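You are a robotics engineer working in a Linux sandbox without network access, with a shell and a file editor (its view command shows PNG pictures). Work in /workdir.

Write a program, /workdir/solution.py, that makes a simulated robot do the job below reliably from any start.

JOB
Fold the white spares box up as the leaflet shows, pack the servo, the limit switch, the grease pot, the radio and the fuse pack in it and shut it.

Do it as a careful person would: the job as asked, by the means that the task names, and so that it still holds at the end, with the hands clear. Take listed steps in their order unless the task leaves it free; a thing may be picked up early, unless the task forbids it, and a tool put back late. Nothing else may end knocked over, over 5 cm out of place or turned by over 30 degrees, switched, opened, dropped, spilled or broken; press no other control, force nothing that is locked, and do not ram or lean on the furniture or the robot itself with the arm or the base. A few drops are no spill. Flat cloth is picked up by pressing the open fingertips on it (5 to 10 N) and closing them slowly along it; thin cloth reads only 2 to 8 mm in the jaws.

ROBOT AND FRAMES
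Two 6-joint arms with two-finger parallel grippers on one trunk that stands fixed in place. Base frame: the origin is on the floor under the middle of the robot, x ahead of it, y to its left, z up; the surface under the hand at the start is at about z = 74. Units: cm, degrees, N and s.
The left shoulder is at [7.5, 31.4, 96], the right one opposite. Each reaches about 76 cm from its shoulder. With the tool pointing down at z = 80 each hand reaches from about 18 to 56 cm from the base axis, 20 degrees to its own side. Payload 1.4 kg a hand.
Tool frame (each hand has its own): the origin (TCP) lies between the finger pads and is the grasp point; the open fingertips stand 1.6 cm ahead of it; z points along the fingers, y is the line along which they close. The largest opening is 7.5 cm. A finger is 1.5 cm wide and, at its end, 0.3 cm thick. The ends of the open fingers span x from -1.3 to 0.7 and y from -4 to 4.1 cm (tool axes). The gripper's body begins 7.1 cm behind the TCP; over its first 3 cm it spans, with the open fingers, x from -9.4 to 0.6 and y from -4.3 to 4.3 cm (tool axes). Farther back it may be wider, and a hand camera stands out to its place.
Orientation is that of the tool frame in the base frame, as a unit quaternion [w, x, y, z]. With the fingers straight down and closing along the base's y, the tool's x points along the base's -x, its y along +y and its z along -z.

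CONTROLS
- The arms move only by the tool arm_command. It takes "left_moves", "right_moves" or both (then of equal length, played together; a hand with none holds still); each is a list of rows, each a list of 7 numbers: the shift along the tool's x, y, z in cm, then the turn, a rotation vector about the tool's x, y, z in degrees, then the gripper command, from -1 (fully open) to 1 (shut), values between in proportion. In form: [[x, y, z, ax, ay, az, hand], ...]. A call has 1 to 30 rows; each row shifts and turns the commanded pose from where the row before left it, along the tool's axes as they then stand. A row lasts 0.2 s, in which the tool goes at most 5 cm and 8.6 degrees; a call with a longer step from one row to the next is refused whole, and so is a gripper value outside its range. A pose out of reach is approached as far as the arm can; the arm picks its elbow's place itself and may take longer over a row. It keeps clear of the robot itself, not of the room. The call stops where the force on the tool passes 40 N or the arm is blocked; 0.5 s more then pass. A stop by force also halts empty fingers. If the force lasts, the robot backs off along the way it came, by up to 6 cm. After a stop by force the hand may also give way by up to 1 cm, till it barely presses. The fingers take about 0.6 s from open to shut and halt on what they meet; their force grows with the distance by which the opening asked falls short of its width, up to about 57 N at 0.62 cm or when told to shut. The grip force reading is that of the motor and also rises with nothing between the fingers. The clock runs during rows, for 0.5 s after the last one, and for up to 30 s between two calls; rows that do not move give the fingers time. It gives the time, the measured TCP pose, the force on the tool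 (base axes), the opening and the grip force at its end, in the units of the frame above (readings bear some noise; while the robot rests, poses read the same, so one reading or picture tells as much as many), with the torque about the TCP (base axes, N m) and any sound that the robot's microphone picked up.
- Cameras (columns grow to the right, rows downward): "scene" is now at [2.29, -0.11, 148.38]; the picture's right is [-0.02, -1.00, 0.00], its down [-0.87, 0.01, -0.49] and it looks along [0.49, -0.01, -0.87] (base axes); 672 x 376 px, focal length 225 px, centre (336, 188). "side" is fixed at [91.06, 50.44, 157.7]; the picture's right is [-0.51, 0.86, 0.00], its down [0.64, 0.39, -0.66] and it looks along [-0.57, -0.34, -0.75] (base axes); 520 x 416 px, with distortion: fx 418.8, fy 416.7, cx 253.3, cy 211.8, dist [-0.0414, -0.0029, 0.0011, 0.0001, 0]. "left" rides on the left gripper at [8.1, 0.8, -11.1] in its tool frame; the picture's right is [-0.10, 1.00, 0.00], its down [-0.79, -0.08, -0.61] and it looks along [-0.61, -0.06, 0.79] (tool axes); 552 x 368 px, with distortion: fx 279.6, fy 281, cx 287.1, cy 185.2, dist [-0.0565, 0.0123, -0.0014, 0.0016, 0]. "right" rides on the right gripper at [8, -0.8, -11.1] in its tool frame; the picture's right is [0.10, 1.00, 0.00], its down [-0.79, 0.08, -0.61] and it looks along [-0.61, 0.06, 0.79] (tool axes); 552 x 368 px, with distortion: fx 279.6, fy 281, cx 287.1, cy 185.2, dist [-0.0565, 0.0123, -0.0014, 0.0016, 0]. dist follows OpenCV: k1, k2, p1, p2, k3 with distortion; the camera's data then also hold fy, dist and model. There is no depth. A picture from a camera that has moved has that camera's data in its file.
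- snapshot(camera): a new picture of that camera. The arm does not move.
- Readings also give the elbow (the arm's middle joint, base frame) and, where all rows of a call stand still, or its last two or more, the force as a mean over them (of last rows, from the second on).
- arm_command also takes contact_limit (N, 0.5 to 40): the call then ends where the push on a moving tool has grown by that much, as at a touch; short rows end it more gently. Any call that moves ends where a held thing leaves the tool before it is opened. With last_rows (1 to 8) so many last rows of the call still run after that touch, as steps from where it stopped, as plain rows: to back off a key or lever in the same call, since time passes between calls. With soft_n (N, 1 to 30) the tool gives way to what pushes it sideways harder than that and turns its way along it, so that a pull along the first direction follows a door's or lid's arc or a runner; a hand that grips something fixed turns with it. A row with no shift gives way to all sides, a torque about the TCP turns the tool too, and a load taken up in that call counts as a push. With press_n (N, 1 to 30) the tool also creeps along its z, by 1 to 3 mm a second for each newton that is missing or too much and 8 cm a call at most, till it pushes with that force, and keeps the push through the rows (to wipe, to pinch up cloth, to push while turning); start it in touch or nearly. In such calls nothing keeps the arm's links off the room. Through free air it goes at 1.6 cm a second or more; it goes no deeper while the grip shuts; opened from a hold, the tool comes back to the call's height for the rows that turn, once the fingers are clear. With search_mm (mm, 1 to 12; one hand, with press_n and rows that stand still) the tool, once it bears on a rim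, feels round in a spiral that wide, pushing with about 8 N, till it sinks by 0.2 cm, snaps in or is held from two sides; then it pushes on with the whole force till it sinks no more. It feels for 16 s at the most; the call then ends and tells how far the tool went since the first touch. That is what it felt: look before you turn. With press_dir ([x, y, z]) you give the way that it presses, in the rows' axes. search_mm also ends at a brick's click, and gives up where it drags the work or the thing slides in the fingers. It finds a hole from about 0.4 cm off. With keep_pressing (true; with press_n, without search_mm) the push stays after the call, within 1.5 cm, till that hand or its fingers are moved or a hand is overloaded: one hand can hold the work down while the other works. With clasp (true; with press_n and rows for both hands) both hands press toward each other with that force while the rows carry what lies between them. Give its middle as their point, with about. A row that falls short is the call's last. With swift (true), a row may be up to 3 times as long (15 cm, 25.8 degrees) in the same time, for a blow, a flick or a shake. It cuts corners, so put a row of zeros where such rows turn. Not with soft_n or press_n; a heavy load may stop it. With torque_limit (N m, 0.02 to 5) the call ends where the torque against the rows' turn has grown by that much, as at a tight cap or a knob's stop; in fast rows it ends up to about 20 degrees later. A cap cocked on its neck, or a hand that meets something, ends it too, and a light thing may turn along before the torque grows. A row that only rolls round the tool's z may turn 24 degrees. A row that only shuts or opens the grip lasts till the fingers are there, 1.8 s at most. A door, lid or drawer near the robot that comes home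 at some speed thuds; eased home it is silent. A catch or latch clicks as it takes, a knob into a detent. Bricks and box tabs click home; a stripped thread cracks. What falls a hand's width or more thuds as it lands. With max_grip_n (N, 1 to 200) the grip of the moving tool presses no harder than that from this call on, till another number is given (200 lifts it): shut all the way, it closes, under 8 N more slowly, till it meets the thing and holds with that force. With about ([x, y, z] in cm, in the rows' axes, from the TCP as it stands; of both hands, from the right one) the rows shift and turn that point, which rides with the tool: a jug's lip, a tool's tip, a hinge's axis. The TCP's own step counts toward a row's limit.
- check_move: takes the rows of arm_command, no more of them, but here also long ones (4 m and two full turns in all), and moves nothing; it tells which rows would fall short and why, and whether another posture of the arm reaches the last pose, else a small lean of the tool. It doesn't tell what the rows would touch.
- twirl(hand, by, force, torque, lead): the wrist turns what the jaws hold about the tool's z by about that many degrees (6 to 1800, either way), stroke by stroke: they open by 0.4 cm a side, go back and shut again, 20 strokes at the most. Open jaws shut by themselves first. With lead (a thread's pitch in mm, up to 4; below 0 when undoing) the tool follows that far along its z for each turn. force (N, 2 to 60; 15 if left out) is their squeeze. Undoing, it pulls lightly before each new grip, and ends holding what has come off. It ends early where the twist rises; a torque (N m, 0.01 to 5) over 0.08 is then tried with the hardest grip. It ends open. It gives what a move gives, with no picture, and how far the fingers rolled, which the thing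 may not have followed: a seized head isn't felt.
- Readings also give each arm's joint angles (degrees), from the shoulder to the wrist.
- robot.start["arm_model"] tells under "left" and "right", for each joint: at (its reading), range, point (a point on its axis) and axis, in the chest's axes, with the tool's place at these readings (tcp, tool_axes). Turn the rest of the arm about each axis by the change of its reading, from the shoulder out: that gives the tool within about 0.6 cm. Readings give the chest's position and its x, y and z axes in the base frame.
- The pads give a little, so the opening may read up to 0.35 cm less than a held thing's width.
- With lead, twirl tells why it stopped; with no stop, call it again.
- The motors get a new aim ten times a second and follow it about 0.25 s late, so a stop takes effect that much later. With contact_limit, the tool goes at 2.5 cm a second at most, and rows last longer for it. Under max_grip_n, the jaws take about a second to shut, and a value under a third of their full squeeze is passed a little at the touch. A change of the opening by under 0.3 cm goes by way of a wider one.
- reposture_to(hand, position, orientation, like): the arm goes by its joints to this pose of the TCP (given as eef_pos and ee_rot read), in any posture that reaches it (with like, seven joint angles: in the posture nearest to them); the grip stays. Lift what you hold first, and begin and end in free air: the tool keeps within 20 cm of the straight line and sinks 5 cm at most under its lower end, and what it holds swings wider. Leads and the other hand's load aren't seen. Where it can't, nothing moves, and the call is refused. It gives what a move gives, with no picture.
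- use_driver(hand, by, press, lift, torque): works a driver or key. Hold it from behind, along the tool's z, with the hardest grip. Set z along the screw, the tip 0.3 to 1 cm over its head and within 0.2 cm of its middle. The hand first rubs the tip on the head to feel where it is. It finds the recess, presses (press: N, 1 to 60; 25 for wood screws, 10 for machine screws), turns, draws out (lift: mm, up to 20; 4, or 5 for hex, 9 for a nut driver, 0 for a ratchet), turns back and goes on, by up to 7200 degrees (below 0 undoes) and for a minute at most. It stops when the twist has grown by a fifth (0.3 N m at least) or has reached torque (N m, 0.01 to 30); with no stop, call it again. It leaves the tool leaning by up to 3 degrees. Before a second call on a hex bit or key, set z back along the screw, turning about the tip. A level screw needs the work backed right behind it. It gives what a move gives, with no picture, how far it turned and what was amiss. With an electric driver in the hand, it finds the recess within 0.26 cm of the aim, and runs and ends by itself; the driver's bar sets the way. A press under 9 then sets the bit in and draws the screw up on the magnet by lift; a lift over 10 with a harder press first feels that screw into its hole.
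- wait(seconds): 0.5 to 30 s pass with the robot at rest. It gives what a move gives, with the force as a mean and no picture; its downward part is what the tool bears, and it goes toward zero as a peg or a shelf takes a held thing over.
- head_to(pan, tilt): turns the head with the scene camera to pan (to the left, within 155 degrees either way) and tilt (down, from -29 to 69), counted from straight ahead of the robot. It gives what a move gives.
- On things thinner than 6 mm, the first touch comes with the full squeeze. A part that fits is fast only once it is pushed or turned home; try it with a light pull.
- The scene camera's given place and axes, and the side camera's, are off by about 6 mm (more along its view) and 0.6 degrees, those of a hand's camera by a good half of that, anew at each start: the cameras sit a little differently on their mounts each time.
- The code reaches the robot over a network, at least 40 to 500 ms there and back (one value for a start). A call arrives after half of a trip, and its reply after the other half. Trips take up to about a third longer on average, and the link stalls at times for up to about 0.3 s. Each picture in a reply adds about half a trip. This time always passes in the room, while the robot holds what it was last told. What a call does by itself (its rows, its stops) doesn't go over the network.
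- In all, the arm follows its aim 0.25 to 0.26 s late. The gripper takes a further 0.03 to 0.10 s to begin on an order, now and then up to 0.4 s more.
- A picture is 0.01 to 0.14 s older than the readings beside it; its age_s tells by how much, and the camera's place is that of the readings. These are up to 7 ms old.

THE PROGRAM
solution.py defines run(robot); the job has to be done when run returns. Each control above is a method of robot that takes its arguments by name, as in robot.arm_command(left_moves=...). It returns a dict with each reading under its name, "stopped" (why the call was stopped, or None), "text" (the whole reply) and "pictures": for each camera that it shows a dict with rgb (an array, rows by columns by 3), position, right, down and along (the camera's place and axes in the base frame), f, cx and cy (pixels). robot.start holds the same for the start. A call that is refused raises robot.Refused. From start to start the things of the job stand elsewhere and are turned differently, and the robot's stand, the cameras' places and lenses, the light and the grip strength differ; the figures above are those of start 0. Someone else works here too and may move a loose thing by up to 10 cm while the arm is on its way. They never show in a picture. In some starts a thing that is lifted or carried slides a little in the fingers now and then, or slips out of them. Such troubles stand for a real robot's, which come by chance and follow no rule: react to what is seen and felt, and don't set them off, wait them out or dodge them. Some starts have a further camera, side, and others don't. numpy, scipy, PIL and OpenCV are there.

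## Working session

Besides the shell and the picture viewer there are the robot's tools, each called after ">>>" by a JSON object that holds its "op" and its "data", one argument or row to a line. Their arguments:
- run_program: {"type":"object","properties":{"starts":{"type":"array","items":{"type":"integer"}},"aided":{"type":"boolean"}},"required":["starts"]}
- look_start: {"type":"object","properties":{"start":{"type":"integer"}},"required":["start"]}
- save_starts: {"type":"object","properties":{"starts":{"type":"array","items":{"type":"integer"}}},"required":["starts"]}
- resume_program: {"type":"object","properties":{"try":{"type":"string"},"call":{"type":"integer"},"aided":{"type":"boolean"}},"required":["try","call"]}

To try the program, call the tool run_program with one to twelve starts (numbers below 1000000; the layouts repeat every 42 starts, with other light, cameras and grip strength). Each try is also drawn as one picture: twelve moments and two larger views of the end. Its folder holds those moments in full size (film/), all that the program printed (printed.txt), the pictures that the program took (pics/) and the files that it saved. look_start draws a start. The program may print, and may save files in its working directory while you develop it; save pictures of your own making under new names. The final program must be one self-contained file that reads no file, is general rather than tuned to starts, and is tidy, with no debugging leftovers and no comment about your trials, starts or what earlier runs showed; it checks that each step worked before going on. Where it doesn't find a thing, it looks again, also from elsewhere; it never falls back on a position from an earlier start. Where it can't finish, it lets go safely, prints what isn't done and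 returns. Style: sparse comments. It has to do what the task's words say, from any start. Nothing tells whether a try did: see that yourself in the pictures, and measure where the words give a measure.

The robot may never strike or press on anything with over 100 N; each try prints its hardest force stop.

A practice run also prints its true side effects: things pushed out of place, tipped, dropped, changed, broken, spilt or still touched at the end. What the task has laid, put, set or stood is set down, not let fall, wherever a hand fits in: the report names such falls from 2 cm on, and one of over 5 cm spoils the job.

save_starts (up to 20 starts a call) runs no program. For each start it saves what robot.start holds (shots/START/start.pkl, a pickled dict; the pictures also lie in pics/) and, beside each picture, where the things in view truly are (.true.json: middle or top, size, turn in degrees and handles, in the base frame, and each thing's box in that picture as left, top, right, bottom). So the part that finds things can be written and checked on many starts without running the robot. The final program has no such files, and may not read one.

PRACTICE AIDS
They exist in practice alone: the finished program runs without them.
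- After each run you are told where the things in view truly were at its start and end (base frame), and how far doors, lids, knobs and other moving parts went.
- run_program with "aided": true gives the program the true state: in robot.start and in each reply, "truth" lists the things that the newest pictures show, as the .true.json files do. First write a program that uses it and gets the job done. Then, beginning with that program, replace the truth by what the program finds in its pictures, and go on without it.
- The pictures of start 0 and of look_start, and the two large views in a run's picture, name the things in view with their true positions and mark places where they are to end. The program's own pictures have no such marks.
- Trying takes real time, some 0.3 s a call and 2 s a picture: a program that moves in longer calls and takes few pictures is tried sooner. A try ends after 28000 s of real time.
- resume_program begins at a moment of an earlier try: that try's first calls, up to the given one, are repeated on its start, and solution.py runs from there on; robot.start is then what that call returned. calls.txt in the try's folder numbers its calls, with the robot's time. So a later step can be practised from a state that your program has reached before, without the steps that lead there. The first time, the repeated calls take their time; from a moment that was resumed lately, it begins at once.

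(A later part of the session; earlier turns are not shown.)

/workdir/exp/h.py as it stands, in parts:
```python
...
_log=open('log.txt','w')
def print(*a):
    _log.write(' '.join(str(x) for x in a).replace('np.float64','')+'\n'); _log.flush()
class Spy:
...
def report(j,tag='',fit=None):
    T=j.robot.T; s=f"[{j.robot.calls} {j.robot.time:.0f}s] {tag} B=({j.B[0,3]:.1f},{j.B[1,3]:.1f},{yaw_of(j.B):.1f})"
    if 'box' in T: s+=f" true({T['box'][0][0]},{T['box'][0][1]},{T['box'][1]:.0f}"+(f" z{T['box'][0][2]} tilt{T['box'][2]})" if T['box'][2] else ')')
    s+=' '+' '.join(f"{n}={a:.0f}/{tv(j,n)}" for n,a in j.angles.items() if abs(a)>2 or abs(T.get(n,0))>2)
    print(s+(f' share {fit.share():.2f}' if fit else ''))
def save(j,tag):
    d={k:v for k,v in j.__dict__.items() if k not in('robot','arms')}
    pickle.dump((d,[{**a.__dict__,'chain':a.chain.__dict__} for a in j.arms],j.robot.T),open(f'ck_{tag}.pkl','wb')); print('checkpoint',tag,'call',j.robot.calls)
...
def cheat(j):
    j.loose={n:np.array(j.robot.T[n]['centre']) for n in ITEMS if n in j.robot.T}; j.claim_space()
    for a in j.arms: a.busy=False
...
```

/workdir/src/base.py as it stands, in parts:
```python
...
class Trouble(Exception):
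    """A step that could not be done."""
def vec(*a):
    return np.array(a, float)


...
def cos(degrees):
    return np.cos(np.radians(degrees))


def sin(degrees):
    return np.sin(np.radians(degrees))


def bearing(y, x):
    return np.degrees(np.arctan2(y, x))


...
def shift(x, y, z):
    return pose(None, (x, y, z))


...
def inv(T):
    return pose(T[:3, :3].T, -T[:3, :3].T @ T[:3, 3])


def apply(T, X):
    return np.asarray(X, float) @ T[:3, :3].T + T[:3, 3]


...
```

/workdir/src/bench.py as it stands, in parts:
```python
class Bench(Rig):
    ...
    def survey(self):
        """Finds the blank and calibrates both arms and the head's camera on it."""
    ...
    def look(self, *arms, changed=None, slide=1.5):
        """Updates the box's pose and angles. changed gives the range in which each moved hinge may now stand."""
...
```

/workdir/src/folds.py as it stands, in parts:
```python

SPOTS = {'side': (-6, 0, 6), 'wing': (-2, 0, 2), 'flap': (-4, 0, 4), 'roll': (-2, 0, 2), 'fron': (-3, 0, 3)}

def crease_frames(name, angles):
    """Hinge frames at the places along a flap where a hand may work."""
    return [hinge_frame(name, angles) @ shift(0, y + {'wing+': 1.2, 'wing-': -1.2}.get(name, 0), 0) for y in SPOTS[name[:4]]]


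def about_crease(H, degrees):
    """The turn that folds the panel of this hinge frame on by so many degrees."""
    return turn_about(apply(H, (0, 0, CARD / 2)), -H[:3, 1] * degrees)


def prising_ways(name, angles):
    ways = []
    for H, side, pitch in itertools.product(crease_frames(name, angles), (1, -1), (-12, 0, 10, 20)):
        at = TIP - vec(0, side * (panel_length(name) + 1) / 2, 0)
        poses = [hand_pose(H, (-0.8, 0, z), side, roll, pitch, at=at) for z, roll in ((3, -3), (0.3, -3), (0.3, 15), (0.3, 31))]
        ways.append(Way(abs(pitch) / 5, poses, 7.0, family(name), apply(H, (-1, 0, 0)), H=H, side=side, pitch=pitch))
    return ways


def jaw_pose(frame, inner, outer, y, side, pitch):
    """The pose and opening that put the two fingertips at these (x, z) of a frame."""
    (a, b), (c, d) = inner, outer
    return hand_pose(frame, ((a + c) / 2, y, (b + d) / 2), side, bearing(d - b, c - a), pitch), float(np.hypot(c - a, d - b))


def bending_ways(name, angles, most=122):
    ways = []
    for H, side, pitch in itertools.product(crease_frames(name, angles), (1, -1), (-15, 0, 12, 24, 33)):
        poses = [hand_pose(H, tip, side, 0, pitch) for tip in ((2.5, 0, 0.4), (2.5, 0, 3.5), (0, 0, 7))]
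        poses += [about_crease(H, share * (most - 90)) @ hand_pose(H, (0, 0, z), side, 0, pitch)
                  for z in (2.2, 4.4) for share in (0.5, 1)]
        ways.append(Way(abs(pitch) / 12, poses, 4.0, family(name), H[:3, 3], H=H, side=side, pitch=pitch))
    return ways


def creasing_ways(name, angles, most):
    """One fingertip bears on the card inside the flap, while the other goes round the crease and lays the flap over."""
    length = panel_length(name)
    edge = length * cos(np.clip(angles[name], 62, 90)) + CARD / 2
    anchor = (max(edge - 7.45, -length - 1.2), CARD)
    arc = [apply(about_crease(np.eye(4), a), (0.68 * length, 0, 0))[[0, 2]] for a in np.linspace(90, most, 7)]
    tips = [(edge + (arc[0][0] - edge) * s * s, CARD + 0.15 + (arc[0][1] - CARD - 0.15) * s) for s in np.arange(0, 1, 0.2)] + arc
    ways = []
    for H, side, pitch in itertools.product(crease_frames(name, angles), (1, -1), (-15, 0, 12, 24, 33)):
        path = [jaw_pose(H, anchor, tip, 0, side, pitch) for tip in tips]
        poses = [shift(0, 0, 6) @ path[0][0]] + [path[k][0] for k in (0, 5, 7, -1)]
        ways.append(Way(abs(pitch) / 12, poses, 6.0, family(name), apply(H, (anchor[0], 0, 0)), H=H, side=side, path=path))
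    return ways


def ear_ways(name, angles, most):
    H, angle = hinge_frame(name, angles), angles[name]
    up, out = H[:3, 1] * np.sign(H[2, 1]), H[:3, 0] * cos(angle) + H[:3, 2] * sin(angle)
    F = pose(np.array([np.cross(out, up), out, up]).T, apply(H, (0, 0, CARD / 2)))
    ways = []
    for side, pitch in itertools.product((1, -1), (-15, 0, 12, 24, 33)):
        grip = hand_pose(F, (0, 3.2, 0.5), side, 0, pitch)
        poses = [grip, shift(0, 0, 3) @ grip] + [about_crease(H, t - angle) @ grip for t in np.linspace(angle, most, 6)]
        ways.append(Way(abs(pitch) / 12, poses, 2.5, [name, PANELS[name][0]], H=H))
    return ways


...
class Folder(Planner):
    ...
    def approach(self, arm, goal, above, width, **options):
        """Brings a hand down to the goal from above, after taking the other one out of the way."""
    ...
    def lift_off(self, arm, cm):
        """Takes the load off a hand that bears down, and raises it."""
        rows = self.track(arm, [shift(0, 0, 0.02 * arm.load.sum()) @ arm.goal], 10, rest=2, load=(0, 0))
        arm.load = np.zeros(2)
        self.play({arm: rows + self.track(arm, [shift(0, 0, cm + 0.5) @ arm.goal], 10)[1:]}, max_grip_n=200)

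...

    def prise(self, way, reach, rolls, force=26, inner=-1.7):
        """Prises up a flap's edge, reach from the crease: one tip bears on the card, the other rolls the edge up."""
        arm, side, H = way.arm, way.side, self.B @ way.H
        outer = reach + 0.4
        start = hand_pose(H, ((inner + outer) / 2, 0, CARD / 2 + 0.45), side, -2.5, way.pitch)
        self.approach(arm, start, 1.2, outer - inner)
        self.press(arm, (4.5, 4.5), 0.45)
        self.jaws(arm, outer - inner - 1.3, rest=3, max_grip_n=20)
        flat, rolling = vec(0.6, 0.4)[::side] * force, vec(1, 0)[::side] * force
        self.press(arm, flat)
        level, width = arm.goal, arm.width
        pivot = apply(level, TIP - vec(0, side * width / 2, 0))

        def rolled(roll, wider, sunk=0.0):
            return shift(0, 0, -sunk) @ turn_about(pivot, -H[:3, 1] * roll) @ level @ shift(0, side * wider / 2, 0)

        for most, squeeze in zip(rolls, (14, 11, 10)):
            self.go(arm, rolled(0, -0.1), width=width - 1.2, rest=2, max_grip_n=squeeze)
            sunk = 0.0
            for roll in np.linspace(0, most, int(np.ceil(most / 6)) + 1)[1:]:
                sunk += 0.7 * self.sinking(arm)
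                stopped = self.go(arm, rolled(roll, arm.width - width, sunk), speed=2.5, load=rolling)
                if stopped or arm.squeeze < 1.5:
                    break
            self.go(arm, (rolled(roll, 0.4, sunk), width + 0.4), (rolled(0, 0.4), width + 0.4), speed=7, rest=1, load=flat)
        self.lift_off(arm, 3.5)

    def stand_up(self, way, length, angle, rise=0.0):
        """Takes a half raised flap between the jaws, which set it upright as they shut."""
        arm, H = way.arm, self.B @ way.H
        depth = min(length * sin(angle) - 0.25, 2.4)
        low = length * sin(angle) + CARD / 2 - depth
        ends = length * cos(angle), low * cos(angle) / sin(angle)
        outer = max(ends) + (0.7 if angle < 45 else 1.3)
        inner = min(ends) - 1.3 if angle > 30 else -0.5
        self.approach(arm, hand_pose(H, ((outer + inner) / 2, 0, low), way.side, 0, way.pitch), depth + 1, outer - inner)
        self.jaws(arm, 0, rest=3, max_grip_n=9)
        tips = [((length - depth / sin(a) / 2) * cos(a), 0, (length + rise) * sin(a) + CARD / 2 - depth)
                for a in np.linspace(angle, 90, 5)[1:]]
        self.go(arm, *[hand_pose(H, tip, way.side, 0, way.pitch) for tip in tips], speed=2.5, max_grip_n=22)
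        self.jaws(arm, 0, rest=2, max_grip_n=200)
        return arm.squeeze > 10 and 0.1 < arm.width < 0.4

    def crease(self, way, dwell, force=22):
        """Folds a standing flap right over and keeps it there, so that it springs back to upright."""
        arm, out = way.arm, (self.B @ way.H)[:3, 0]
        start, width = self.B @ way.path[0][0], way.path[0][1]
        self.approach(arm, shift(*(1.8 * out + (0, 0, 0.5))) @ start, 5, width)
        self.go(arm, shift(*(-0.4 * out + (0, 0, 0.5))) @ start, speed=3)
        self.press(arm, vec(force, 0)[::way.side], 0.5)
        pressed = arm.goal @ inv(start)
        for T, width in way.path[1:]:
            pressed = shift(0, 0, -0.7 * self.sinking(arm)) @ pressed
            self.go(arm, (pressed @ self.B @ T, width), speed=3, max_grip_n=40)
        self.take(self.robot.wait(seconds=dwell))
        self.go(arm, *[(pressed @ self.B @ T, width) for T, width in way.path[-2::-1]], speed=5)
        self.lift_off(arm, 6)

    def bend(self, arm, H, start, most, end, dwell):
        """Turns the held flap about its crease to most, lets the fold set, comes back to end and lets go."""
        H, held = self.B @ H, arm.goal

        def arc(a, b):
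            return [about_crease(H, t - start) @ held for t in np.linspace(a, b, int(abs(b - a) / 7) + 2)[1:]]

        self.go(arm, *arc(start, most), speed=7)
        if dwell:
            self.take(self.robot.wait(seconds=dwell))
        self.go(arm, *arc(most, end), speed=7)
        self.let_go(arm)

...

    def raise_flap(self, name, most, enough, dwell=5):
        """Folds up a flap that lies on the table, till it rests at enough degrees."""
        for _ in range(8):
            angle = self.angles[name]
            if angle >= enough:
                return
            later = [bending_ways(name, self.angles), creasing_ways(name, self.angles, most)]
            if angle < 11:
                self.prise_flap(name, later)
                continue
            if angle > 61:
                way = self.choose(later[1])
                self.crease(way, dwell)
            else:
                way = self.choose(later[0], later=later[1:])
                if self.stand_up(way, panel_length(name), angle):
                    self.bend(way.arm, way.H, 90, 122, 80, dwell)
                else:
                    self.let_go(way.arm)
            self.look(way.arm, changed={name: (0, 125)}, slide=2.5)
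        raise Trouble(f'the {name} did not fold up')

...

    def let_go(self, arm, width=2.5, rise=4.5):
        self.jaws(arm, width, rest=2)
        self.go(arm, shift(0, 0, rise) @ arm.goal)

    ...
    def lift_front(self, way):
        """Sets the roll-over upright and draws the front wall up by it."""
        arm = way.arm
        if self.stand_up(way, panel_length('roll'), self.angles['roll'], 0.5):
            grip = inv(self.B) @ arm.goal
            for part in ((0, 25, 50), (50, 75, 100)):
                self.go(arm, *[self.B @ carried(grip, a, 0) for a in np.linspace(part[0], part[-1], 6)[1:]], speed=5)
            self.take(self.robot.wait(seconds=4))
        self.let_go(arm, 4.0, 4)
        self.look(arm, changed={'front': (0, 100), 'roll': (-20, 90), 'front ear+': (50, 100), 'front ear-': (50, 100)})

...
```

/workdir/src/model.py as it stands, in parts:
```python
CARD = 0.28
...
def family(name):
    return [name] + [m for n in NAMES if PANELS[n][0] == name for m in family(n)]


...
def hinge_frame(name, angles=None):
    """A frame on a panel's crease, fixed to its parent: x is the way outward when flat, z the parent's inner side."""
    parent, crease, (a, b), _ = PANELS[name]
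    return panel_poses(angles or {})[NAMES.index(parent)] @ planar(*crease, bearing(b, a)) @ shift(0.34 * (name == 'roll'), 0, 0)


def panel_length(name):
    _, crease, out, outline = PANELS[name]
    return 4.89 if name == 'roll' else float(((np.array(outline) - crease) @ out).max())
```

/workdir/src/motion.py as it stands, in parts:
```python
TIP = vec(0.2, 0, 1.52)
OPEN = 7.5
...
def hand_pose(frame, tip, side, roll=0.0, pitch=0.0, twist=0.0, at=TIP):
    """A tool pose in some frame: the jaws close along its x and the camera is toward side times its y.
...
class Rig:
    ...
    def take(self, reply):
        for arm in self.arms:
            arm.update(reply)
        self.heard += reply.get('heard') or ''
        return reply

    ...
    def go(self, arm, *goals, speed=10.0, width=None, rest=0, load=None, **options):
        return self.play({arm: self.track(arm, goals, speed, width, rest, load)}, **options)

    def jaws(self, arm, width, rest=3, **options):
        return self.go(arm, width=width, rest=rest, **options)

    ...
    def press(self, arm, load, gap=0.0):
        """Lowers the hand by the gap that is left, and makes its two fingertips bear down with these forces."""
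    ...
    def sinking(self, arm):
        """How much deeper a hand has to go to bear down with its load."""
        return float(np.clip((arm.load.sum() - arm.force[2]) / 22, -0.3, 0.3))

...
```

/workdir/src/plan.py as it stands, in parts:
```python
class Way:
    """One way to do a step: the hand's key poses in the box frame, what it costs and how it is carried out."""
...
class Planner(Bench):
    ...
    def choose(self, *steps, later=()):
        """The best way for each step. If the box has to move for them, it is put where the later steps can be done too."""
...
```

```bash
cd /workdir && cp -r src old/src_054 && python3 - <<'EOF'
s=open('/workdir/src/folds.py').read()

# ways
a=s.index("def prising_ways"); b=s.index("def ear_ways")
new='''def jaw_pose(frame, inner, outer, y, side, pitch):
    """The pose and opening that put the two fingertips at these (x, z) of a frame."""
    (a, b), (c, d) = inner, outer
    return hand_pose(frame, ((a + c) / 2, y, (b + d) / 2), side, bearing(d - b, c - a), pitch), float(np.hypot(c - a, d - b))


def rolled(way, anchor, roll, width):
    """The hand's pose in the box frame with one fingertip on the card, anchor cm inside the crease."""
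    return hand_pose(way.H, (-anchor, 0, CARD), way.side, roll, way.pitch, at=TIP - vec(0, way.side * width / 2, 0))


def sweeping_ways(name, angles):
    """One fingertip bears on the card inside a flap, while the hand rolls about it and the other one lifts the flap."""
    length, angle = panel_length(name), np.clip(angles[name], 0, 90)
    outer = length * cos(angle) + 0.4 + 0.9 * sin(angle)
    anchor = 1.25 if name == 'roll' else min(7.4 - outer, length + 1.3)
    most = 46 if name == 'roll' else 35
    ways = []
    for H, side, pitch in itertools.product(crease_frames(name, angles), (1, -1), (-12, 0, 12, 24)):
        way = Way(abs(pitch) / (5 if angle < 11 else 12), [], 6.0, family(name), apply(H, (-anchor, 0, 0)), H=H, side=side,
                  pitch=pitch, anchor=anchor, span=anchor + outer, length=length, angle=angle)
        start = rolled(way, anchor, 0, way.span)
        way.poses = np.array([shift(0, 0, length * sin(angle) + 2) @ start, start, rolled(way, anchor, most / 2, way.span - 1),
                              rolled(way, anchor, most, 4)])
        ways.append(way)
    return ways


'''
s=s[:a]+new+s[b:]

a=s.index("    def prise(self"); b=s.index("    def stand_up")
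new='''    def set_down(self, way, force):
        """Puts the fingertips on either side of a flap's edge and bears down with the inner one."""
        arm, flat = way.arm, way.angle < 11
        start = self.B @ rolled(way, way.anchor, -2.5 * flat, way.span)
        self.approach(arm, shift(0, 0, 0.45) @ start, way.length * sin(way.angle) + 1.2, way.span)
        if flat:
            self.press(arm, (4.5, 4.5), 0.45)
            self.jaws(arm, way.span - 1.3, rest=3, max_grip_n=20)
        self.press(arm, (vec(0.6, 0.4) if flat else vec(1, 0))[::way.side] * force, 0.45 * (not flat))
        way.sunk = start[2, 3] - arm.goal[2, 3]
        way.origin = self.anchor_of(way) - way.anchor

    def anchor_of(self, way):
        """How far inside the crease the inner fingertip reads."""
        return -apply(inv(self.B @ way.H) @ way.arm.now, TIP - vec(0, way.side * way.arm.width / 2, 0))[0]

    def roll_to(self, way, *steps, jaws=None, pull=0.0, **options):
        """Takes the hand through (roll, width) about its inner fingertip, and keeps that one's push up."""
        way.sunk += 0.7 * self.sinking(way.arm)
        goals = [(shift(0, 0, -way.sunk) @ self.B @ rolled(way, way.anchor + pull, roll, width), jaws or width)
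                 for roll, width in steps]
        return self.go(way.arm, *goals, **options)

    def roll_up(self, way, most, squeeze, force):
        """Rolls the hand while its jaws press on the flap's edge. Returns the flap's angle, as the opening tells it."""
        arm, steep = way.arm, way.angle
        contact = way.anchor + way.length * cos(way.angle) + 0.14 * sin(way.angle)
        if way.angle > 11:
            self.roll_to(way, (0, contact), speed=3)
        self.roll_to(way, (0, contact), jaws=max(contact - 1.2, way.anchor + 0.9), rest=2, max_grip_n=squeeze)
        for roll in np.linspace(0, most, int(np.ceil(most / 6)) + 1)[1:]:
            inside = self.anchor_of(way) - way.origin
            least = inside * cos(roll) + 0.9
            width = max(arm.width - 0.25 - 0.6 * (steep > 45), least)
            if self.roll_to(way, (roll, width), jaws=max(arm.width - 1.2, least), speed=2.5, load=vec(force, 0)[::way.side]):
                break
            lost = steep < 30 and arm.squeeze < 1.5
            steep = np.degrees(np.arccos(np.clip((arm.width - inside * cos(roll)) / way.length, -1, 1)))
            if lost:
                steep = 0
                break
        return roll, steep

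    def sweep(self, way, most, dwell=5, force=26):
        """Works a flap up pass by pass, lays it over to most degrees and keeps it there. Returns how far it got."""
        arm = way.arm
        self.set_down(way, force)
        radius = min(0.75 * way.length, way.anchor * sin(35))
        for _ in range(4):
            flat = way.angle < 11
            top = 24 if way.angle < 3 else np.degrees(np.arcsin(radius / way.anchor))
            roll, steep = self.roll_up(way, top, 14 if flat else 11, force)
            print('pass', way.angle, roll, steep, self.anchor_of(way) - way.origin)
            if steep > 48:
                break
            self.roll_to(way, (roll, arm.width + 0.6), (roll / 2, way.span), (0, way.span), speed=7, rest=1,
                         load=vec(0.6, 0.4)[::way.side] * force)
            way.angle = max(way.angle, 0.42 * (way.angle + roll * (1 + way.anchor / way.length)))
        else:
            self.lift_off(arm, 3.5)
            return way.angle
        way.anchor = self.anchor_of(way) - way.origin
        radius = min(radius, way.anchor * sin(37))
        path = []
        for angle in np.arange(roll + 80, most + 10, 10).clip(0, most):
            turned = about_crease(np.eye(4), angle)
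            tip, edge = (apply(turned, (r, 0, z))[[0, 2]] + (way.anchor, -CARD) for r, z in ((radius, 0), (way.length, CARD)))
            if edge @ tip < 0:
                break
            path.append((bearing(tip[1], tip[0]), np.linalg.norm(tip)))
            self.roll_to(way, path[-1], pull=0.7, speed=3, max_grip_n=40)
            reached = angle
        self.take(self.robot.wait(seconds=dwell))
        self.roll_to(way, *path[::-1], (0, way.anchor + 2.5), speed=5)
        self.lift_off(arm, way.length + 1)
        return reached

'''
s=s[:a]+new+s[b:]
a=s.index("    def crease(self"); b=s.index("    def bend(self")
s=s[:a]+s[b:]
a=s.index("    def raise_flap"); b=s.index("    def let_go")
new='''    def raise_flap(self, name, most, enough):
        """Folds up a flap that lies on the table, till it rests at enough degrees."""
        for _ in range(5):
            if self.angles[name] >= enough:
                return
            way = self.choose(sweeping_ways(name, self.angles), later=[sweeping_ways(name, {**self.angles, name: 75})])
            reached = self.sweep(way, most)
            print('reached', reached)
            self.look(way.arm, changed={name: (0, 105)})
        raise Trouble(f'the {name} did not fold up')

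    def prise_roll(self, later=()):
        way = self.choose(sweeping_ways('roll', self.angles), later=later)
        self.set_down(way, 26)
        roll, _ = self.roll_up(way, 46, 14, 26)
        self.roll_to(way, (roll, way.arm.width + 0.6), (roll / 2, way.span), (0, way.span), speed=7, rest=1)
        self.lift_off(way.arm, 3.5)
        self.look(way.arm, changed={'roll': (0, 50)})

'''
s=s[:a]+new+s[b:]
s=s.replace("self.look(arm, changed={'front': (0, 100), 'roll': (-20, 90), 'front ear+': (50, 100), 'front ear-': (50, 100)})","self.look(arm, changed={'front': (0, 80), 'roll': (0, 80)})")
open('/workdir/src/folds.py','w').write(s)
EOF
cat exp/e19.py exp/e20.py; cat runs/054_start13/printed.txt | tail -20; head -30 runs/054_start13/calls.txt; ls -la --time-style=full-iso runs/054_start13 | head -30
```

```text
@guarded
def run(robot):
    j=restore(Folder,robot,'runs/036_start13/ck_bent.pkl',175); L,R=j.arms
    sync(j)
    for n in ('side+','side-'): j.watch=(n,'front ear'+n[-1],'back ear'+n[-1]); j.raise_flap(n,146,76)
    save(j,'walls')
    todo=['back ear-','back ear+','front ear-','front ear+']
    while todo:
        ways={n:[w for w in ear_ways(n,j.angles,140) if w.clearance(j.angles)>0.7] for n in todo}
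        n=next((n for n in todo if j.best(ways[n])),todo[0]); todo.remove(n)
        j.watch=(n,'side'+n[-1]); j.fold_ear(n,140,4,[ways[m] for m in todo])
    save(j,'ears')
    j.park(); snap(j,'scene','side')
@guarded
def run(robot):
    j=restore(Folder,robot,'runs/039_start13/ck_ears.pkl',295); L,R=j.arms
    sync(j)
    j.watch=('top','inner')
    W=j.front_arm(); Hd=j.other(W)
    for k in range(3):
        if j.angles['roll']<11:
            ws=[w for w in prising_ways('roll',j.angles) if w.pitch>=10]
            for w in ws: w.touches=w.touches+['front ear+','front ear-']; w.cost+=abs(w.H[0,3])
            way=j.choose(ws,later=[lifting_ways(W,j.angles),holding_ways(Hd),tucking_ways(W)])
            print(way.pitch,way.side,way.H[:2,3]); j.watch=('top','inner','front ear-','front ear+')
            j.prise(way,4.89,(46,),inner=-1.25)
            j.look(way.arm,changed={'roll':(0,50)})
    if j.angles['roll']<11: return
    save(j,'prised')
    lift,hold,tuck=j.choose(lifting_ways(W,j.angles),holding_ways(Hd),tucking_ways(W))
    j.hold_down(hold)
    j.watch=('front','top','inner','front ear-','front ear+','side-','side+')
    j.lift_front(lift)
    save(j,'lifted')
    if j.robot.T['front']<30: return
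    j.tuck_roll(tuck)
    j.release(Hd)
    j.look(W,changed={'front':(0,110),'roll':(0,190),'side+':(60,100),'side-':(60,100)})
    save(j,'front')
    j.park(); snap(j,'scene','side')
1 3.4 s arm_command
2 4.7 s head_to
3 4.8 s snapshot
4 11.9 s arm_command
5 13.5 s arm_command
6 13.6 s snapshot
7 17.0 s arm_command
8 17.1 s snapshot
9 20.5 s arm_command
10 20.6 s snapshot
11 25.1 s arm_command
12 25.2 s snapshot
13 27.8 s arm_command
14 28.0 s snapshot
15 30.0 s arm_command
16 30.1 s snapshot
17 32.9 s arm_command
18 33.1 s snapshot
19 38.9 s arm_command
20 45.8 s arm_command
21 47.2 s arm_command
22 47.3 s snapshot
23 50.0 s arm_command
24 50.1 s snapshot
25 56.1 s arm_command
26 56.3 s snapshot
27 58.8 s arm_command
28 58.9 s snapshot
29 62.0 s arm_command
30 62.1 s snapshot
total 22556
drwxr-xr-x  4 agent agent    4096 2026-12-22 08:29:42.682701098 +0000 .
drwxr-xr-x 54 agent agent    4096 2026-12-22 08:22:02.930681706 +0000 ..
-rw-r--r--  1 agent agent   17541 1970-01-01 00:00:00.000000000 +0000 calls.txt
-rw-r--r--  1 agent agent    9107 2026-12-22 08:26:42.251873328 +0000 ck_wing+.pkl
drwxr-xr-x  2 agent agent    4096 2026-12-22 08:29:42.398701086 +0000 film
-rw-r--r--  1 agent agent 1466020 1970-01-01 00:00:00.000000000 +0000 film.png
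-rw-r--r--  1 agent agent    3255 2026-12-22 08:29:15.578699955 +0000 log.txt
-rw-r--r--  1 agent agent  766765 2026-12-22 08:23:17.024056348 +0000 look_519.pkl
-rw-r--r--  1 agent agent 1379419 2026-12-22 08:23:34.044681872 +0000 look_530.pkl
-rw-r--r--  1 agent agent 1379433 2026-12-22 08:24:20.208624841 +0000 look_559.pkl
-rw-r--r--  1 agent agent 1379443 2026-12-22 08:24:37.008722217 +0000 look_569.pkl
-rw-r--r--  1 agent agent 1379443 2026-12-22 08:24:57.150689055 +0000 look_580.pkl
-rw-r--r--  1 agent agent 1379443 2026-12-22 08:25:31.320179104 +0000 look_595.pkl
-rw-r--r--  1 agent agent 1379443 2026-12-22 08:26:07.622692027 +0000 look_617.pkl
-rw-r--r--  1 agent agent 1379443 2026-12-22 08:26:41.330693449 +0000 look_640.pkl
-rw-r--r--  1 agent agent 1379435 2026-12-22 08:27:21.418979603 +0000 look_666.pkl
-rw-r--r--  1 agent agent 1379445 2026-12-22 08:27:33.175543242 +0000 look_676.pkl
-rw-r--r--  1 agent agent 1379445 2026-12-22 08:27:44.606696118 +0000 look_686.pkl
-rw-r--r--  1 agent agent 1379445 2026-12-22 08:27:58.759179951 +0000 look_696.pkl
-rw-r--r--  1 agent agent 1379445 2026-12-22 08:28:10.775701825 +0000 look_707.pkl
-rw-r--r--  1 agent agent 1379472 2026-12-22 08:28:26.743955987 +0000 look_720.pkl
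-rw-r--r--  1 agent agent 1379445 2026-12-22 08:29:00.309092214 +0000 look_742.pkl
-rw-r--r--  1 agent agent 1379472 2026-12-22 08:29:14.636991883 +0000 look_753.pkl
drwxr-xr-x  2 agent agent    4096 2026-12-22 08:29:14.573267097 +0000 pics
-rw-r--r--  1 agent agent       0 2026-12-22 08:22:03.471717619 +0000 printed.txt
-rw-r--r--  1 agent agent   75212 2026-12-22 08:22:02.933616184 +0000 solution.py
-rw-r--r--  1 agent agent   17821 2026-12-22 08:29:12.763171492 +0000 trace.txt
```

```bash
cd /workdir && python3 - <<'EOF'
s=open('/workdir/src/folds.py').read()
a=s.index("    def set_down(self"); b=s.index("        way.anchor = self.anchor_of(way) - way.origin\n        radius")
new='''    def set_down(self, way):
        """Puts the fingertips on either side of a flap's edge and bears down with the inner one."""
        arm, flat = way.arm, way.angle < 8
        start = self.B @ rolled(way, way.anchor, LEVEL, way.span)
        self.approach(arm, shift(0, 0, 0.45) @ start, way.length * sin(way.angle) + 1.2, way.span)
        if flat:
            self.press(arm, (4.5, 4.5), 0.45)
            self.go(arm, (arm.goal @ shift(0, -0.55 * way.side, 0), way.span - 1.1), rest=3, max_grip_n=20)
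        self.press(arm, self.bearing_load(way), 0.45 * (not flat))
        if flat:
            way.anchor = min(way.anchor, arm.width - way.length)
        way.sunk = (self.B @ rolled(way, way.anchor, LEVEL, arm.width) - arm.goal)[2, 3]
        way.origin = self.anchor_of(way) - way.anchor

    def bearing_load(self, way, rolling=False):
        return (vec(0.6, 0.4) if way.angle < 8 and not rolling else vec(1, 0))[::way.side] * 26

    def anchor_of(self, way):
        """How far inside the crease the inner fingertip reads."""
        return -apply(inv(self.B @ way.H) @ way.arm.now, TIP - vec(0, way.side * way.arm.width / 2, 0))[0]

    def roll_to(self, way, *steps, jaws=None, pull=0.0, **options):
        """Takes the hand through (roll, width) about its inner fingertip, and keeps that one's push up."""
        way.sunk += 0.7 * self.sinking(way.arm)
        goals = [(shift(0, 0, -way.sunk) @ self.B @ rolled(way, way.anchor + pull, roll, width), jaws or width)
                 for roll, width in steps]
        return self.go(way.arm, *goals, **options)

    def roll_up(self, way, most):
        """Rolls the hand while its jaws press on the flap's edge. Returns the roll, and the flap's angle beyond it."""
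        arm, steep = way.arm, way.angle
        squeeze = 14 if way.angle < 8 else 11
        contact = way.anchor + way.length * cos(way.angle) + 0.14 * sin(way.angle)
        self.roll_to(way, (LEVEL, contact), jaws=max(contact - 1.2, way.anchor + 0.9), rest=3, max_grip_n=squeeze)
        for roll in np.linspace(LEVEL, most, int(np.ceil((most - LEVEL) / 6.5)) + 1)[1:]:
            inside = self.anchor_of(way) - way.origin
            least = inside * cos(roll) + 0.9
            width = max(arm.width - (0.7 if steep > 42 else 0.15), least)
            stopped = self.roll_to(way, (roll, width), jaws=max(arm.width - 1.2, least), speed=2.5, load=self.bearing_load(way, True))
            if stopped or way.angle < 8 and steep < 30 and arm.squeeze < 1.5:
                return roll, 0
            steep = np.degrees(np.arccos(np.clip((arm.width - inside * cos(roll)) / way.length, -1, 1)))
        return roll, steep

    def roll_back(self, way, roll):
        way.angle = max(way.angle, 0.42 * (way.angle + roll * (1 + way.anchor / way.length)))
        span = way.anchor + way.length + 0.3
        self.roll_to(way, (roll, way.arm.width + 0.5), (roll / 2, span), (LEVEL, span), speed=7, rest=1, load=self.bearing_load(way))

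    def sweep(self, way, most, dwell=5):
        """Works a flap up pass by pass, lays it over to most degrees and keeps it there. Returns how far it got."""
        arm = way.arm
        self.set_down(way)
        radius = min(0.75 * way.length, way.anchor * sin(35))
        for _ in range(4):
            roll, steep = self.roll_up(way, 24 if way.angle < 3 else np.degrees(np.arcsin(radius / way.anchor)))
            print('pass', np.array([way.angle, roll, steep, way.anchor, self.anchor_of(way) - way.origin]))
            if steep > 48:
                break
            self.roll_back(way, roll)
        else:
            self.lift_off(arm, 3.5)
            return way.angle
'''
s=s[:a]+new+s[b:]
s=s.replace('''        self.set_down(way, 26)
        roll, _ = self.roll_up(way, 46, 14, 26)
        self.roll_to(way, (roll, way.arm.width + 0.6), (roll / 2, way.span), (0, way.span), speed=7, rest=1)
''','''        self.set_down(way)
        self.roll_back(way, self.roll_up(way, 43)[0])
''')
s=s.replace("SPOTS = {","LEVEL = -2.5  # the roll that puts one fingertip on the card and the other on the table\nSPOTS = {")
s=s.replace("most = 46 if name","most = 43 if name")
s=s.replace("span = way.anchor + way.length + 0.3\n","span = min(way.anchor + way.length + 0.3, OPEN)\n")
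open('/workdir/src/folds.py','w').write(s)
s=open('/workdir/exp/h.py').read()
s=s.replace("def print(*a):\n","_t0=time.time()\ndef print(*a):\n").replace('''s=f"[{j.robot.calls} {j.robot.time:.0f}s]''','''s=f"[{j.robot.calls} {time.time()-_t0:.0f}r]''')
open('/workdir/exp/h.py','w').write(s)
EOF
cat > exp/e28.py <<'EOF'
@guarded
def run(robot):
    print(time.ctime())
    j=Folder(Spy(robot)); j.survey(); report(j,'survey'); print('edge',j.edge); cheat(j); save(j,'survey')
    for n in ('side+','side-'):
        j.watch=(n,); j.frame=hinge_frame(n); j.raise_flap(n,140,76)
    save(j,'walls'); print(time.ctime())
EOF
./b2 exp/e28.py && python3 -c "import solution"
```

```text
(no output)
```

>>> {"op": "run_program", "data": {
  "starts": [0,7,33],
  "aided": true
}}

```text
start 0: the program ran to its end; ended at 383 s after 260 calls; force stops 4, the hardest at 45 N; side effects: none; picture: runs/055_start0/film.png
truly, at the start (base frame, cm): white spares box middle [38.1, 9.9, 74.1], turned 18.0 degrees; servo middle [26.2, -19.6, 75.0], turned 72.0 degrees; white spares box inside top [38.1, 10.1, 74.3], turned 18.0 degrees; limit switch middle [40.3, -20.5, 74.9], turned 91.0 degrees; grease pot middle [49.9, -22.8, 75.2], turned -59.0 degrees; radio middle [55.7, 29.5, 75.0], turned -58.0 degrees; fuse pack middle [47.1, 51.4, 75.1], turned 119.0 degrees; battery cell middle [33.5, -42.5, 75.7], turned -90.0 degrees; white spares box lid flap middle [27.8, 41.7, 74.1], turned to 0.0 degrees (shut 90.0, open 0.0); battery cell middle [33.5, -48.0, 75.7], turned -90.0 degrees; line sensor middle [34.0, -36.5, 75.8], turned -90.0 degrees; gear motor middle [33.0, -54.5, 75.9], turned -90.0 degrees; parts board middle [38.5, -46.5, 75.0], turned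 -90.0 degrees; long spacer middle [45.0, -44.8, 76.3], turned -90.0 degrees; long spacer middle [45.0, -40.6, 76.3], turned -90.0 degrees; long spacer middle [45.0, -49.0, 76.3], turned -90.0 degrees
truly, at the end (base frame, cm): white spares box middle [36.7, 10.2, 74.1], turned 18.0 degrees; servo middle [26.2, -19.6, 75.0], turned 72.0 degrees; white spares box inside top [36.7, 10.4, 74.3], turned 18.0 degrees; limit switch middle [40.3, -20.5, 74.9], turned 91.0 degrees; grease pot middle [49.9, -22.8, 75.2], turned -59.0 degrees; radio middle [55.7, 29.5, 75.0], turned -58.0 degrees; fuse pack middle [47.1, 51.4, 75.1], turned 119.0 degrees; white spares box left back ear middle [24.4, 18.4, 76.5], turned to 0.0 degrees (shut 90.0, open 0.0); white spares box left side middle [28.0, 7.4, 76.6], turned to 76.6 degrees (shut 90.0, open 0.0); white spares box back wall middle [33.2, 21.3, 74.2], turned to 0.1 degrees (shut 90.0, open 0.0); white spares box right back ear middle [42.0, 24.1, 76.5], turned to 0.1 degrees (shut 90.0, open 0.0); white spares box right side middle [45.5, 13.0, 76.5], turned to 76.5 degrees (shut 90.0, open 0.0); white spares box left front ear middle [31.5, -3.8, 76.5], turned to -0.2 degrees (shut 90.0, open 0.0); white spares box left lid wing middle [20.1, 29.1, 74.2], turned to 0.0 degrees (shut 90.0, open 0.0); white spares box lid middle [29.8, 31.9, 74.2], turned to -0.2 degrees (shut 90.0, open 0.0); white spares box front wall middle [40.3, -0.8, 74.2], turned to 0.4 degrees (shut 90.0, open 0.0)
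truly, parts that move: white spares box lid flap turns from 90 (shut) to 0 (open) degrees: 0 at the start, 0 to 0 on the way, 0 at the end; white spares box lid turns from 90 (shut) to 0 (open) degrees: 0 at the start, -0.3 to 0 on the way, -0.2 at the end; white spares box right side turns from 90 (shut) to 0 (open) degrees: 0 at the start, 0 to 131.8 on the way, 76.5 at the end; white spares box back wall turns from 90 (shut) to 0 (open) degrees: -0 at the start, -0 to 0.2 on the way, 0.1 at the end; white spares box right back ear turns from 90 (shut) to 0 (open) degrees: 0 at the start, 0 to 0.1 on the way, 0.1 at the end; white spares box front wall turns from 90 (shut) to 0 (open) degrees: -0 at the start, -0 to 0.8 on the way, 0.4 at the end; white spares box right front ear turns from 90 (shut) to 0 (open) degrees: -0 at the start, -0.1 to -0 on the way, -0.1 at the end; white spares box left side turns from 90 (shut) to 0 (open) degrees: 0 at the start, 0 to 130.2 on the way, 76.6 at the end

start 7: the program ran to its end; ended at 398 s after 235 calls; force stops 1, the hardest at 43 N; side effects: none; picture: runs/055_start7/film.png
truly, at the start (base frame, cm): white spares box middle [46.0, 3.2, 74.1], turned 23.0 degrees; servo middle [42.2, -24.1, 75.0], turned 16.0 degrees; white spares box inside top [45.9, 3.4, 74.3], turned 23.0 degrees; limit switch middle [49.8, -24.2, 74.9], turned -43.0 degrees; grease pot middle [63.5, -23.5, 75.2], turned -46.0 degrees; radio middle [39.2, 47.9, 75.0], turned 8.0 degrees; fuse pack middle [61.1, 45.5, 75.1], turned -174.0 degrees; white spares box left side middle [35.7, -1.1, 74.1], turned to 0.0 degrees (shut 90.0, open 0.0); white spares box left front ear middle [40.3, -11.9, 74.1], turned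 to -0.0 degrees (shut 90.0, open 0.0); white spares box left back ear middle [31.3, 9.6, 74.1], turned to 0.0 degrees (shut 90.0, open 0.0); white spares box front wall middle [50.5, -7.5, 74.1], turned to -0.0 degrees (shut 90.0, open 0.0); white spares box wall top middle [51.6, -10.1, 74.1], turned to -0.0 degrees (shut 90.0, open 0.0); white spares box inner wall middle [52.6, -12.6, 74.1], turned to 0.0 degrees (shut 90.0, open 0.0); white spares box back wall middle [41.5, 13.9, 74.1], turned to -0.0 degrees (shut 90.0, open 0.0); white spares box lid flap middle [33.1, 34.0, 74.1], turned to 0.0 degrees (shut 90.0, open 0.0); white spares box right side middle [56.3, 7.5, 74.1], turned to 0.0 degrees (shut 90.0, open 0.0)
truly, at the end (base frame, cm): white spares box middle [45.1, 2.8, 74.1], turned 22.0 degrees; servo middle [42.2, -24.1, 75.0], turned 16.0 degrees; white spares box inside top [45.0, 2.9, 74.3], turned 22.0 degrees; limit switch middle [49.8, -24.2, 74.9], turned -43.0 degrees; grease pot middle [63.5, -23.5, 75.2], turned -46.0 degrees; radio middle [39.2, 47.9, 75.0], turned 8.0 degrees; fuse pack middle [61.1, 45.5, 75.1], turned -174.0 degrees; white spares box left back ear middle [32.2, 10.1, 76.5], turned to 0.0 degrees (shut 90.0, open 0.0); white spares box left side middle [36.5, -0.7, 76.6], turned to 77.0 degrees (shut 90.0, open 0.0); white spares box back wall middle [40.7, 13.6, 74.2], turned to 0.1 degrees (shut 90.0, open 0.0); white spares box right back ear middle [49.2, 16.9, 76.6], turned to -0.4 degrees (shut 90.0, open 0.0); white spares box right side middle [53.5, 6.2, 76.6], turned to 79.2 degrees (shut 90.0, open 0.0); white spares box left front ear middle [40.9, -11.6, 76.5], turned to -0.2 degrees (shut 90.0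, open 0.0); white spares box left lid wing middle [27.1, 20.4, 74.2], turned to 0.0 degrees (shut 90.0, open 0.0); white spares box lid middle [36.6, 23.9, 74.2], turned to -0.2 degrees (shut 90.0, open 0.0); white spares box front wall middle [49.4, -8.0, 74.2], turned to 0.4 degrees (shut 90.0, open 0.0)
truly, parts that move: white spares box left side turns from 90 (shut) to 0 (open) degrees: 0 at the start, 0 to 130.3 on the way, 77 at the end; white spares box left front ear turns from 90 (shut) to 0 (open) degrees: -0 at the start, -0.2 to 0.3 on the way, -0.2 at the end; white spares box left back ear turns from 90 (shut) to 0 (open) degrees: 0 at the start, 0 to 0.2 on the way, 0 at the end; white spares box front wall turns from 90 (shut) to 0 (open) degrees: -0 at the start, -0 to 0.8 on the way, 0.4 at the end; white spares box wall top turns from 90 (shut) to 0 (open) degrees: -0 at the start, -0 to -0 on the way, -0 at the end; white spares box inner wall turns from 90 (shut) to 0 (open) degrees: 0 at the start, 0 to 0 on the way, 0 at the end; white spares box back wall turns from 90 (shut) to 0 (open) degrees: -0 at the start, -0 to 0.5 on the way, 0.1 at the end; white spares box lid flap turns from 90 (shut) to 0 (open) degrees: 0 at the start, 0 to 0 on the way, 0 at the end

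start 33: the program crashed; ended at 227 s after 132 calls; force stops 2, the hardest at 47 N; side effects: none; picture: runs/055_start33/film.png
truly, at the start (base frame, cm): white spares box middle [50.3, 18.9, 74.1], turned -179.0 degrees; servo middle [44.4, -21.8, 75.0], turned 23.0 degrees; white spares box inside top [50.3, 18.7, 74.3], turned -179.0 degrees; limit switch middle [53.3, -21.8, 74.9], turned 143.0 degrees; grease pot middle [63.9, -18.4, 75.2], turned -21.0 degrees; radio middle [59.9, 51.3, 75.0], turned -21.0 degrees; fuse pack middle [68.7, 41.5, 75.1], turned -70.0 degrees; battery cell middle [43.5, -42.5, 75.7], turned -90.0 degrees; white spares box right side middle [39.2, 18.6, 74.1], turned to 0.0 degrees (shut 90.0, open 0.0); battery cell middle [43.5, -48.0, 75.7], turned -90.0 degrees; line sensor middle [44.0, -36.5, 75.8], turned -90.0 degrees; white spares box right front ear middle [38.9, 30.3, 74.1], turned to -0.0 degrees (shut 90.0, open 0.0); gear motor middle [43.0, -54.5, 75.9], turned -90.0 degrees; parts board middle [48.5, -46.5, 75.0], turned -90.0 degrees; white spares box right back ear middle [39.5, 7.0, 74.1], turned to 0.0 degrees (shut 90.0, open 0.0); white spares box front wall middle [50.0, 30.5, 74.1], turned to -0.0 degrees (shut 90.0, open 0.0)
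truly, at the end (base frame, cm): white spares box middle [47.9, 18.2, 74.2], turned -180.0 degrees; servo middle [44.4, -21.8, 75.0], turned 23.0 degrees; white spares box inside top [47.9, 18.1, 74.3], turned -180.0 degrees; limit switch middle [53.3, -21.8, 74.9], turned 143.0 degrees; grease pot middle [63.9, -18.4, 75.2], turned -21.0 degrees; radio middle [59.9, 51.3, 75.0], turned -21.0 degrees; fuse pack middle [68.7, 41.5, 75.1], turned -70.0 degrees; white spares box right side middle [37.3, 18.2, 75.7], turned to 40.0 degrees (shut 90.0, open 0.0); white spares box right front ear middle [37.3, 29.9, 75.7], turned to 0.2 degrees (shut 90.0, open 0.0); white spares box right back ear middle [37.4, 6.6, 75.7], turned to 0.2 degrees (shut 90.0, open 0.0); white spares box front wall middle [47.8, 29.9, 74.2], turned to 0.4 degrees (shut 90.0, open 0.0); white spares box back wall middle [47.9, 6.6, 74.2], turned to -0.0 degrees (shut 90.0, open 0.0); white spares box wall top middle [47.8, 32.7, 74.2], turned to -0.0 degrees (shut 90.0, open 0.0); white spares box inner wall middle [47.8, 35.4, 74.2], turned to -0.0 degrees (shut 90.0, open 0.0); white spares box left side middle [59.0, 18.3, 74.2], turned to 0.2 degrees (shut 90.0, open 0.0); white spares box right lid wing middle [37.9, -4.9, 74.2], turned to 1.2 degrees (shut 90.0, open 0.0)
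truly, parts that move: white spares box right side turns from 90 (shut) to 0 (open) degrees: 0 at the start, 0 to 71.3 on the way, 40 at the end; white spares box right front ear turns from 90 (shut) to 0 (open) degrees: -0 at the start, -0 to 0.2 on the way, 0.2 at the end; white spares box right back ear turns from 90 (shut) to 0 (open) degrees: 0 at the start, 0 to 0.2 on the way, 0.2 at the end; white spares box front wall turns from 90 (shut) to 0 (open) degrees: -0 at the start, -0 to 3.2 on the way, 0.4 at the end; white spares box inner wall turns from 90 (shut) to 0 (open) degrees: 0 at the start, 0 to 0 on the way, -0 at the end; white spares box left side turns from 90 (shut) to 0 (open) degrees: 0 at the start, 0 to 0.3 on the way, 0.2 at the end; white spares box left front ear turns from 90 (shut) to 0 (open) degrees: -0 at the start, -0 to 0.3 on the way, 0.3 at the end; white spares box wall top turns from 90 (shut) to 0 (open) degrees: -0 at the start, -0 to -0 on the way, -0 at the end
Traceback (most recent call last):
  File "solution.py", line 1514, in run
    try: f(robot)
         ~^^^^^^^
  File "solution.py", line 1559, in run
    j.watch=(n,); j.frame=hinge_frame(n); j.raise_flap(n,140,76)
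                                          ~~~~~~~~~~~~^^^^^^^^^^
  File "solution.py", line 1384, in raise_flap
    reached = self.sweep(way, most)
  File "solution.py", line 1340, in sweep
    return reached
           ^^^^^^^
UnboundLocalError: cannot access local variable 'reached' where it is not associated with a value
```

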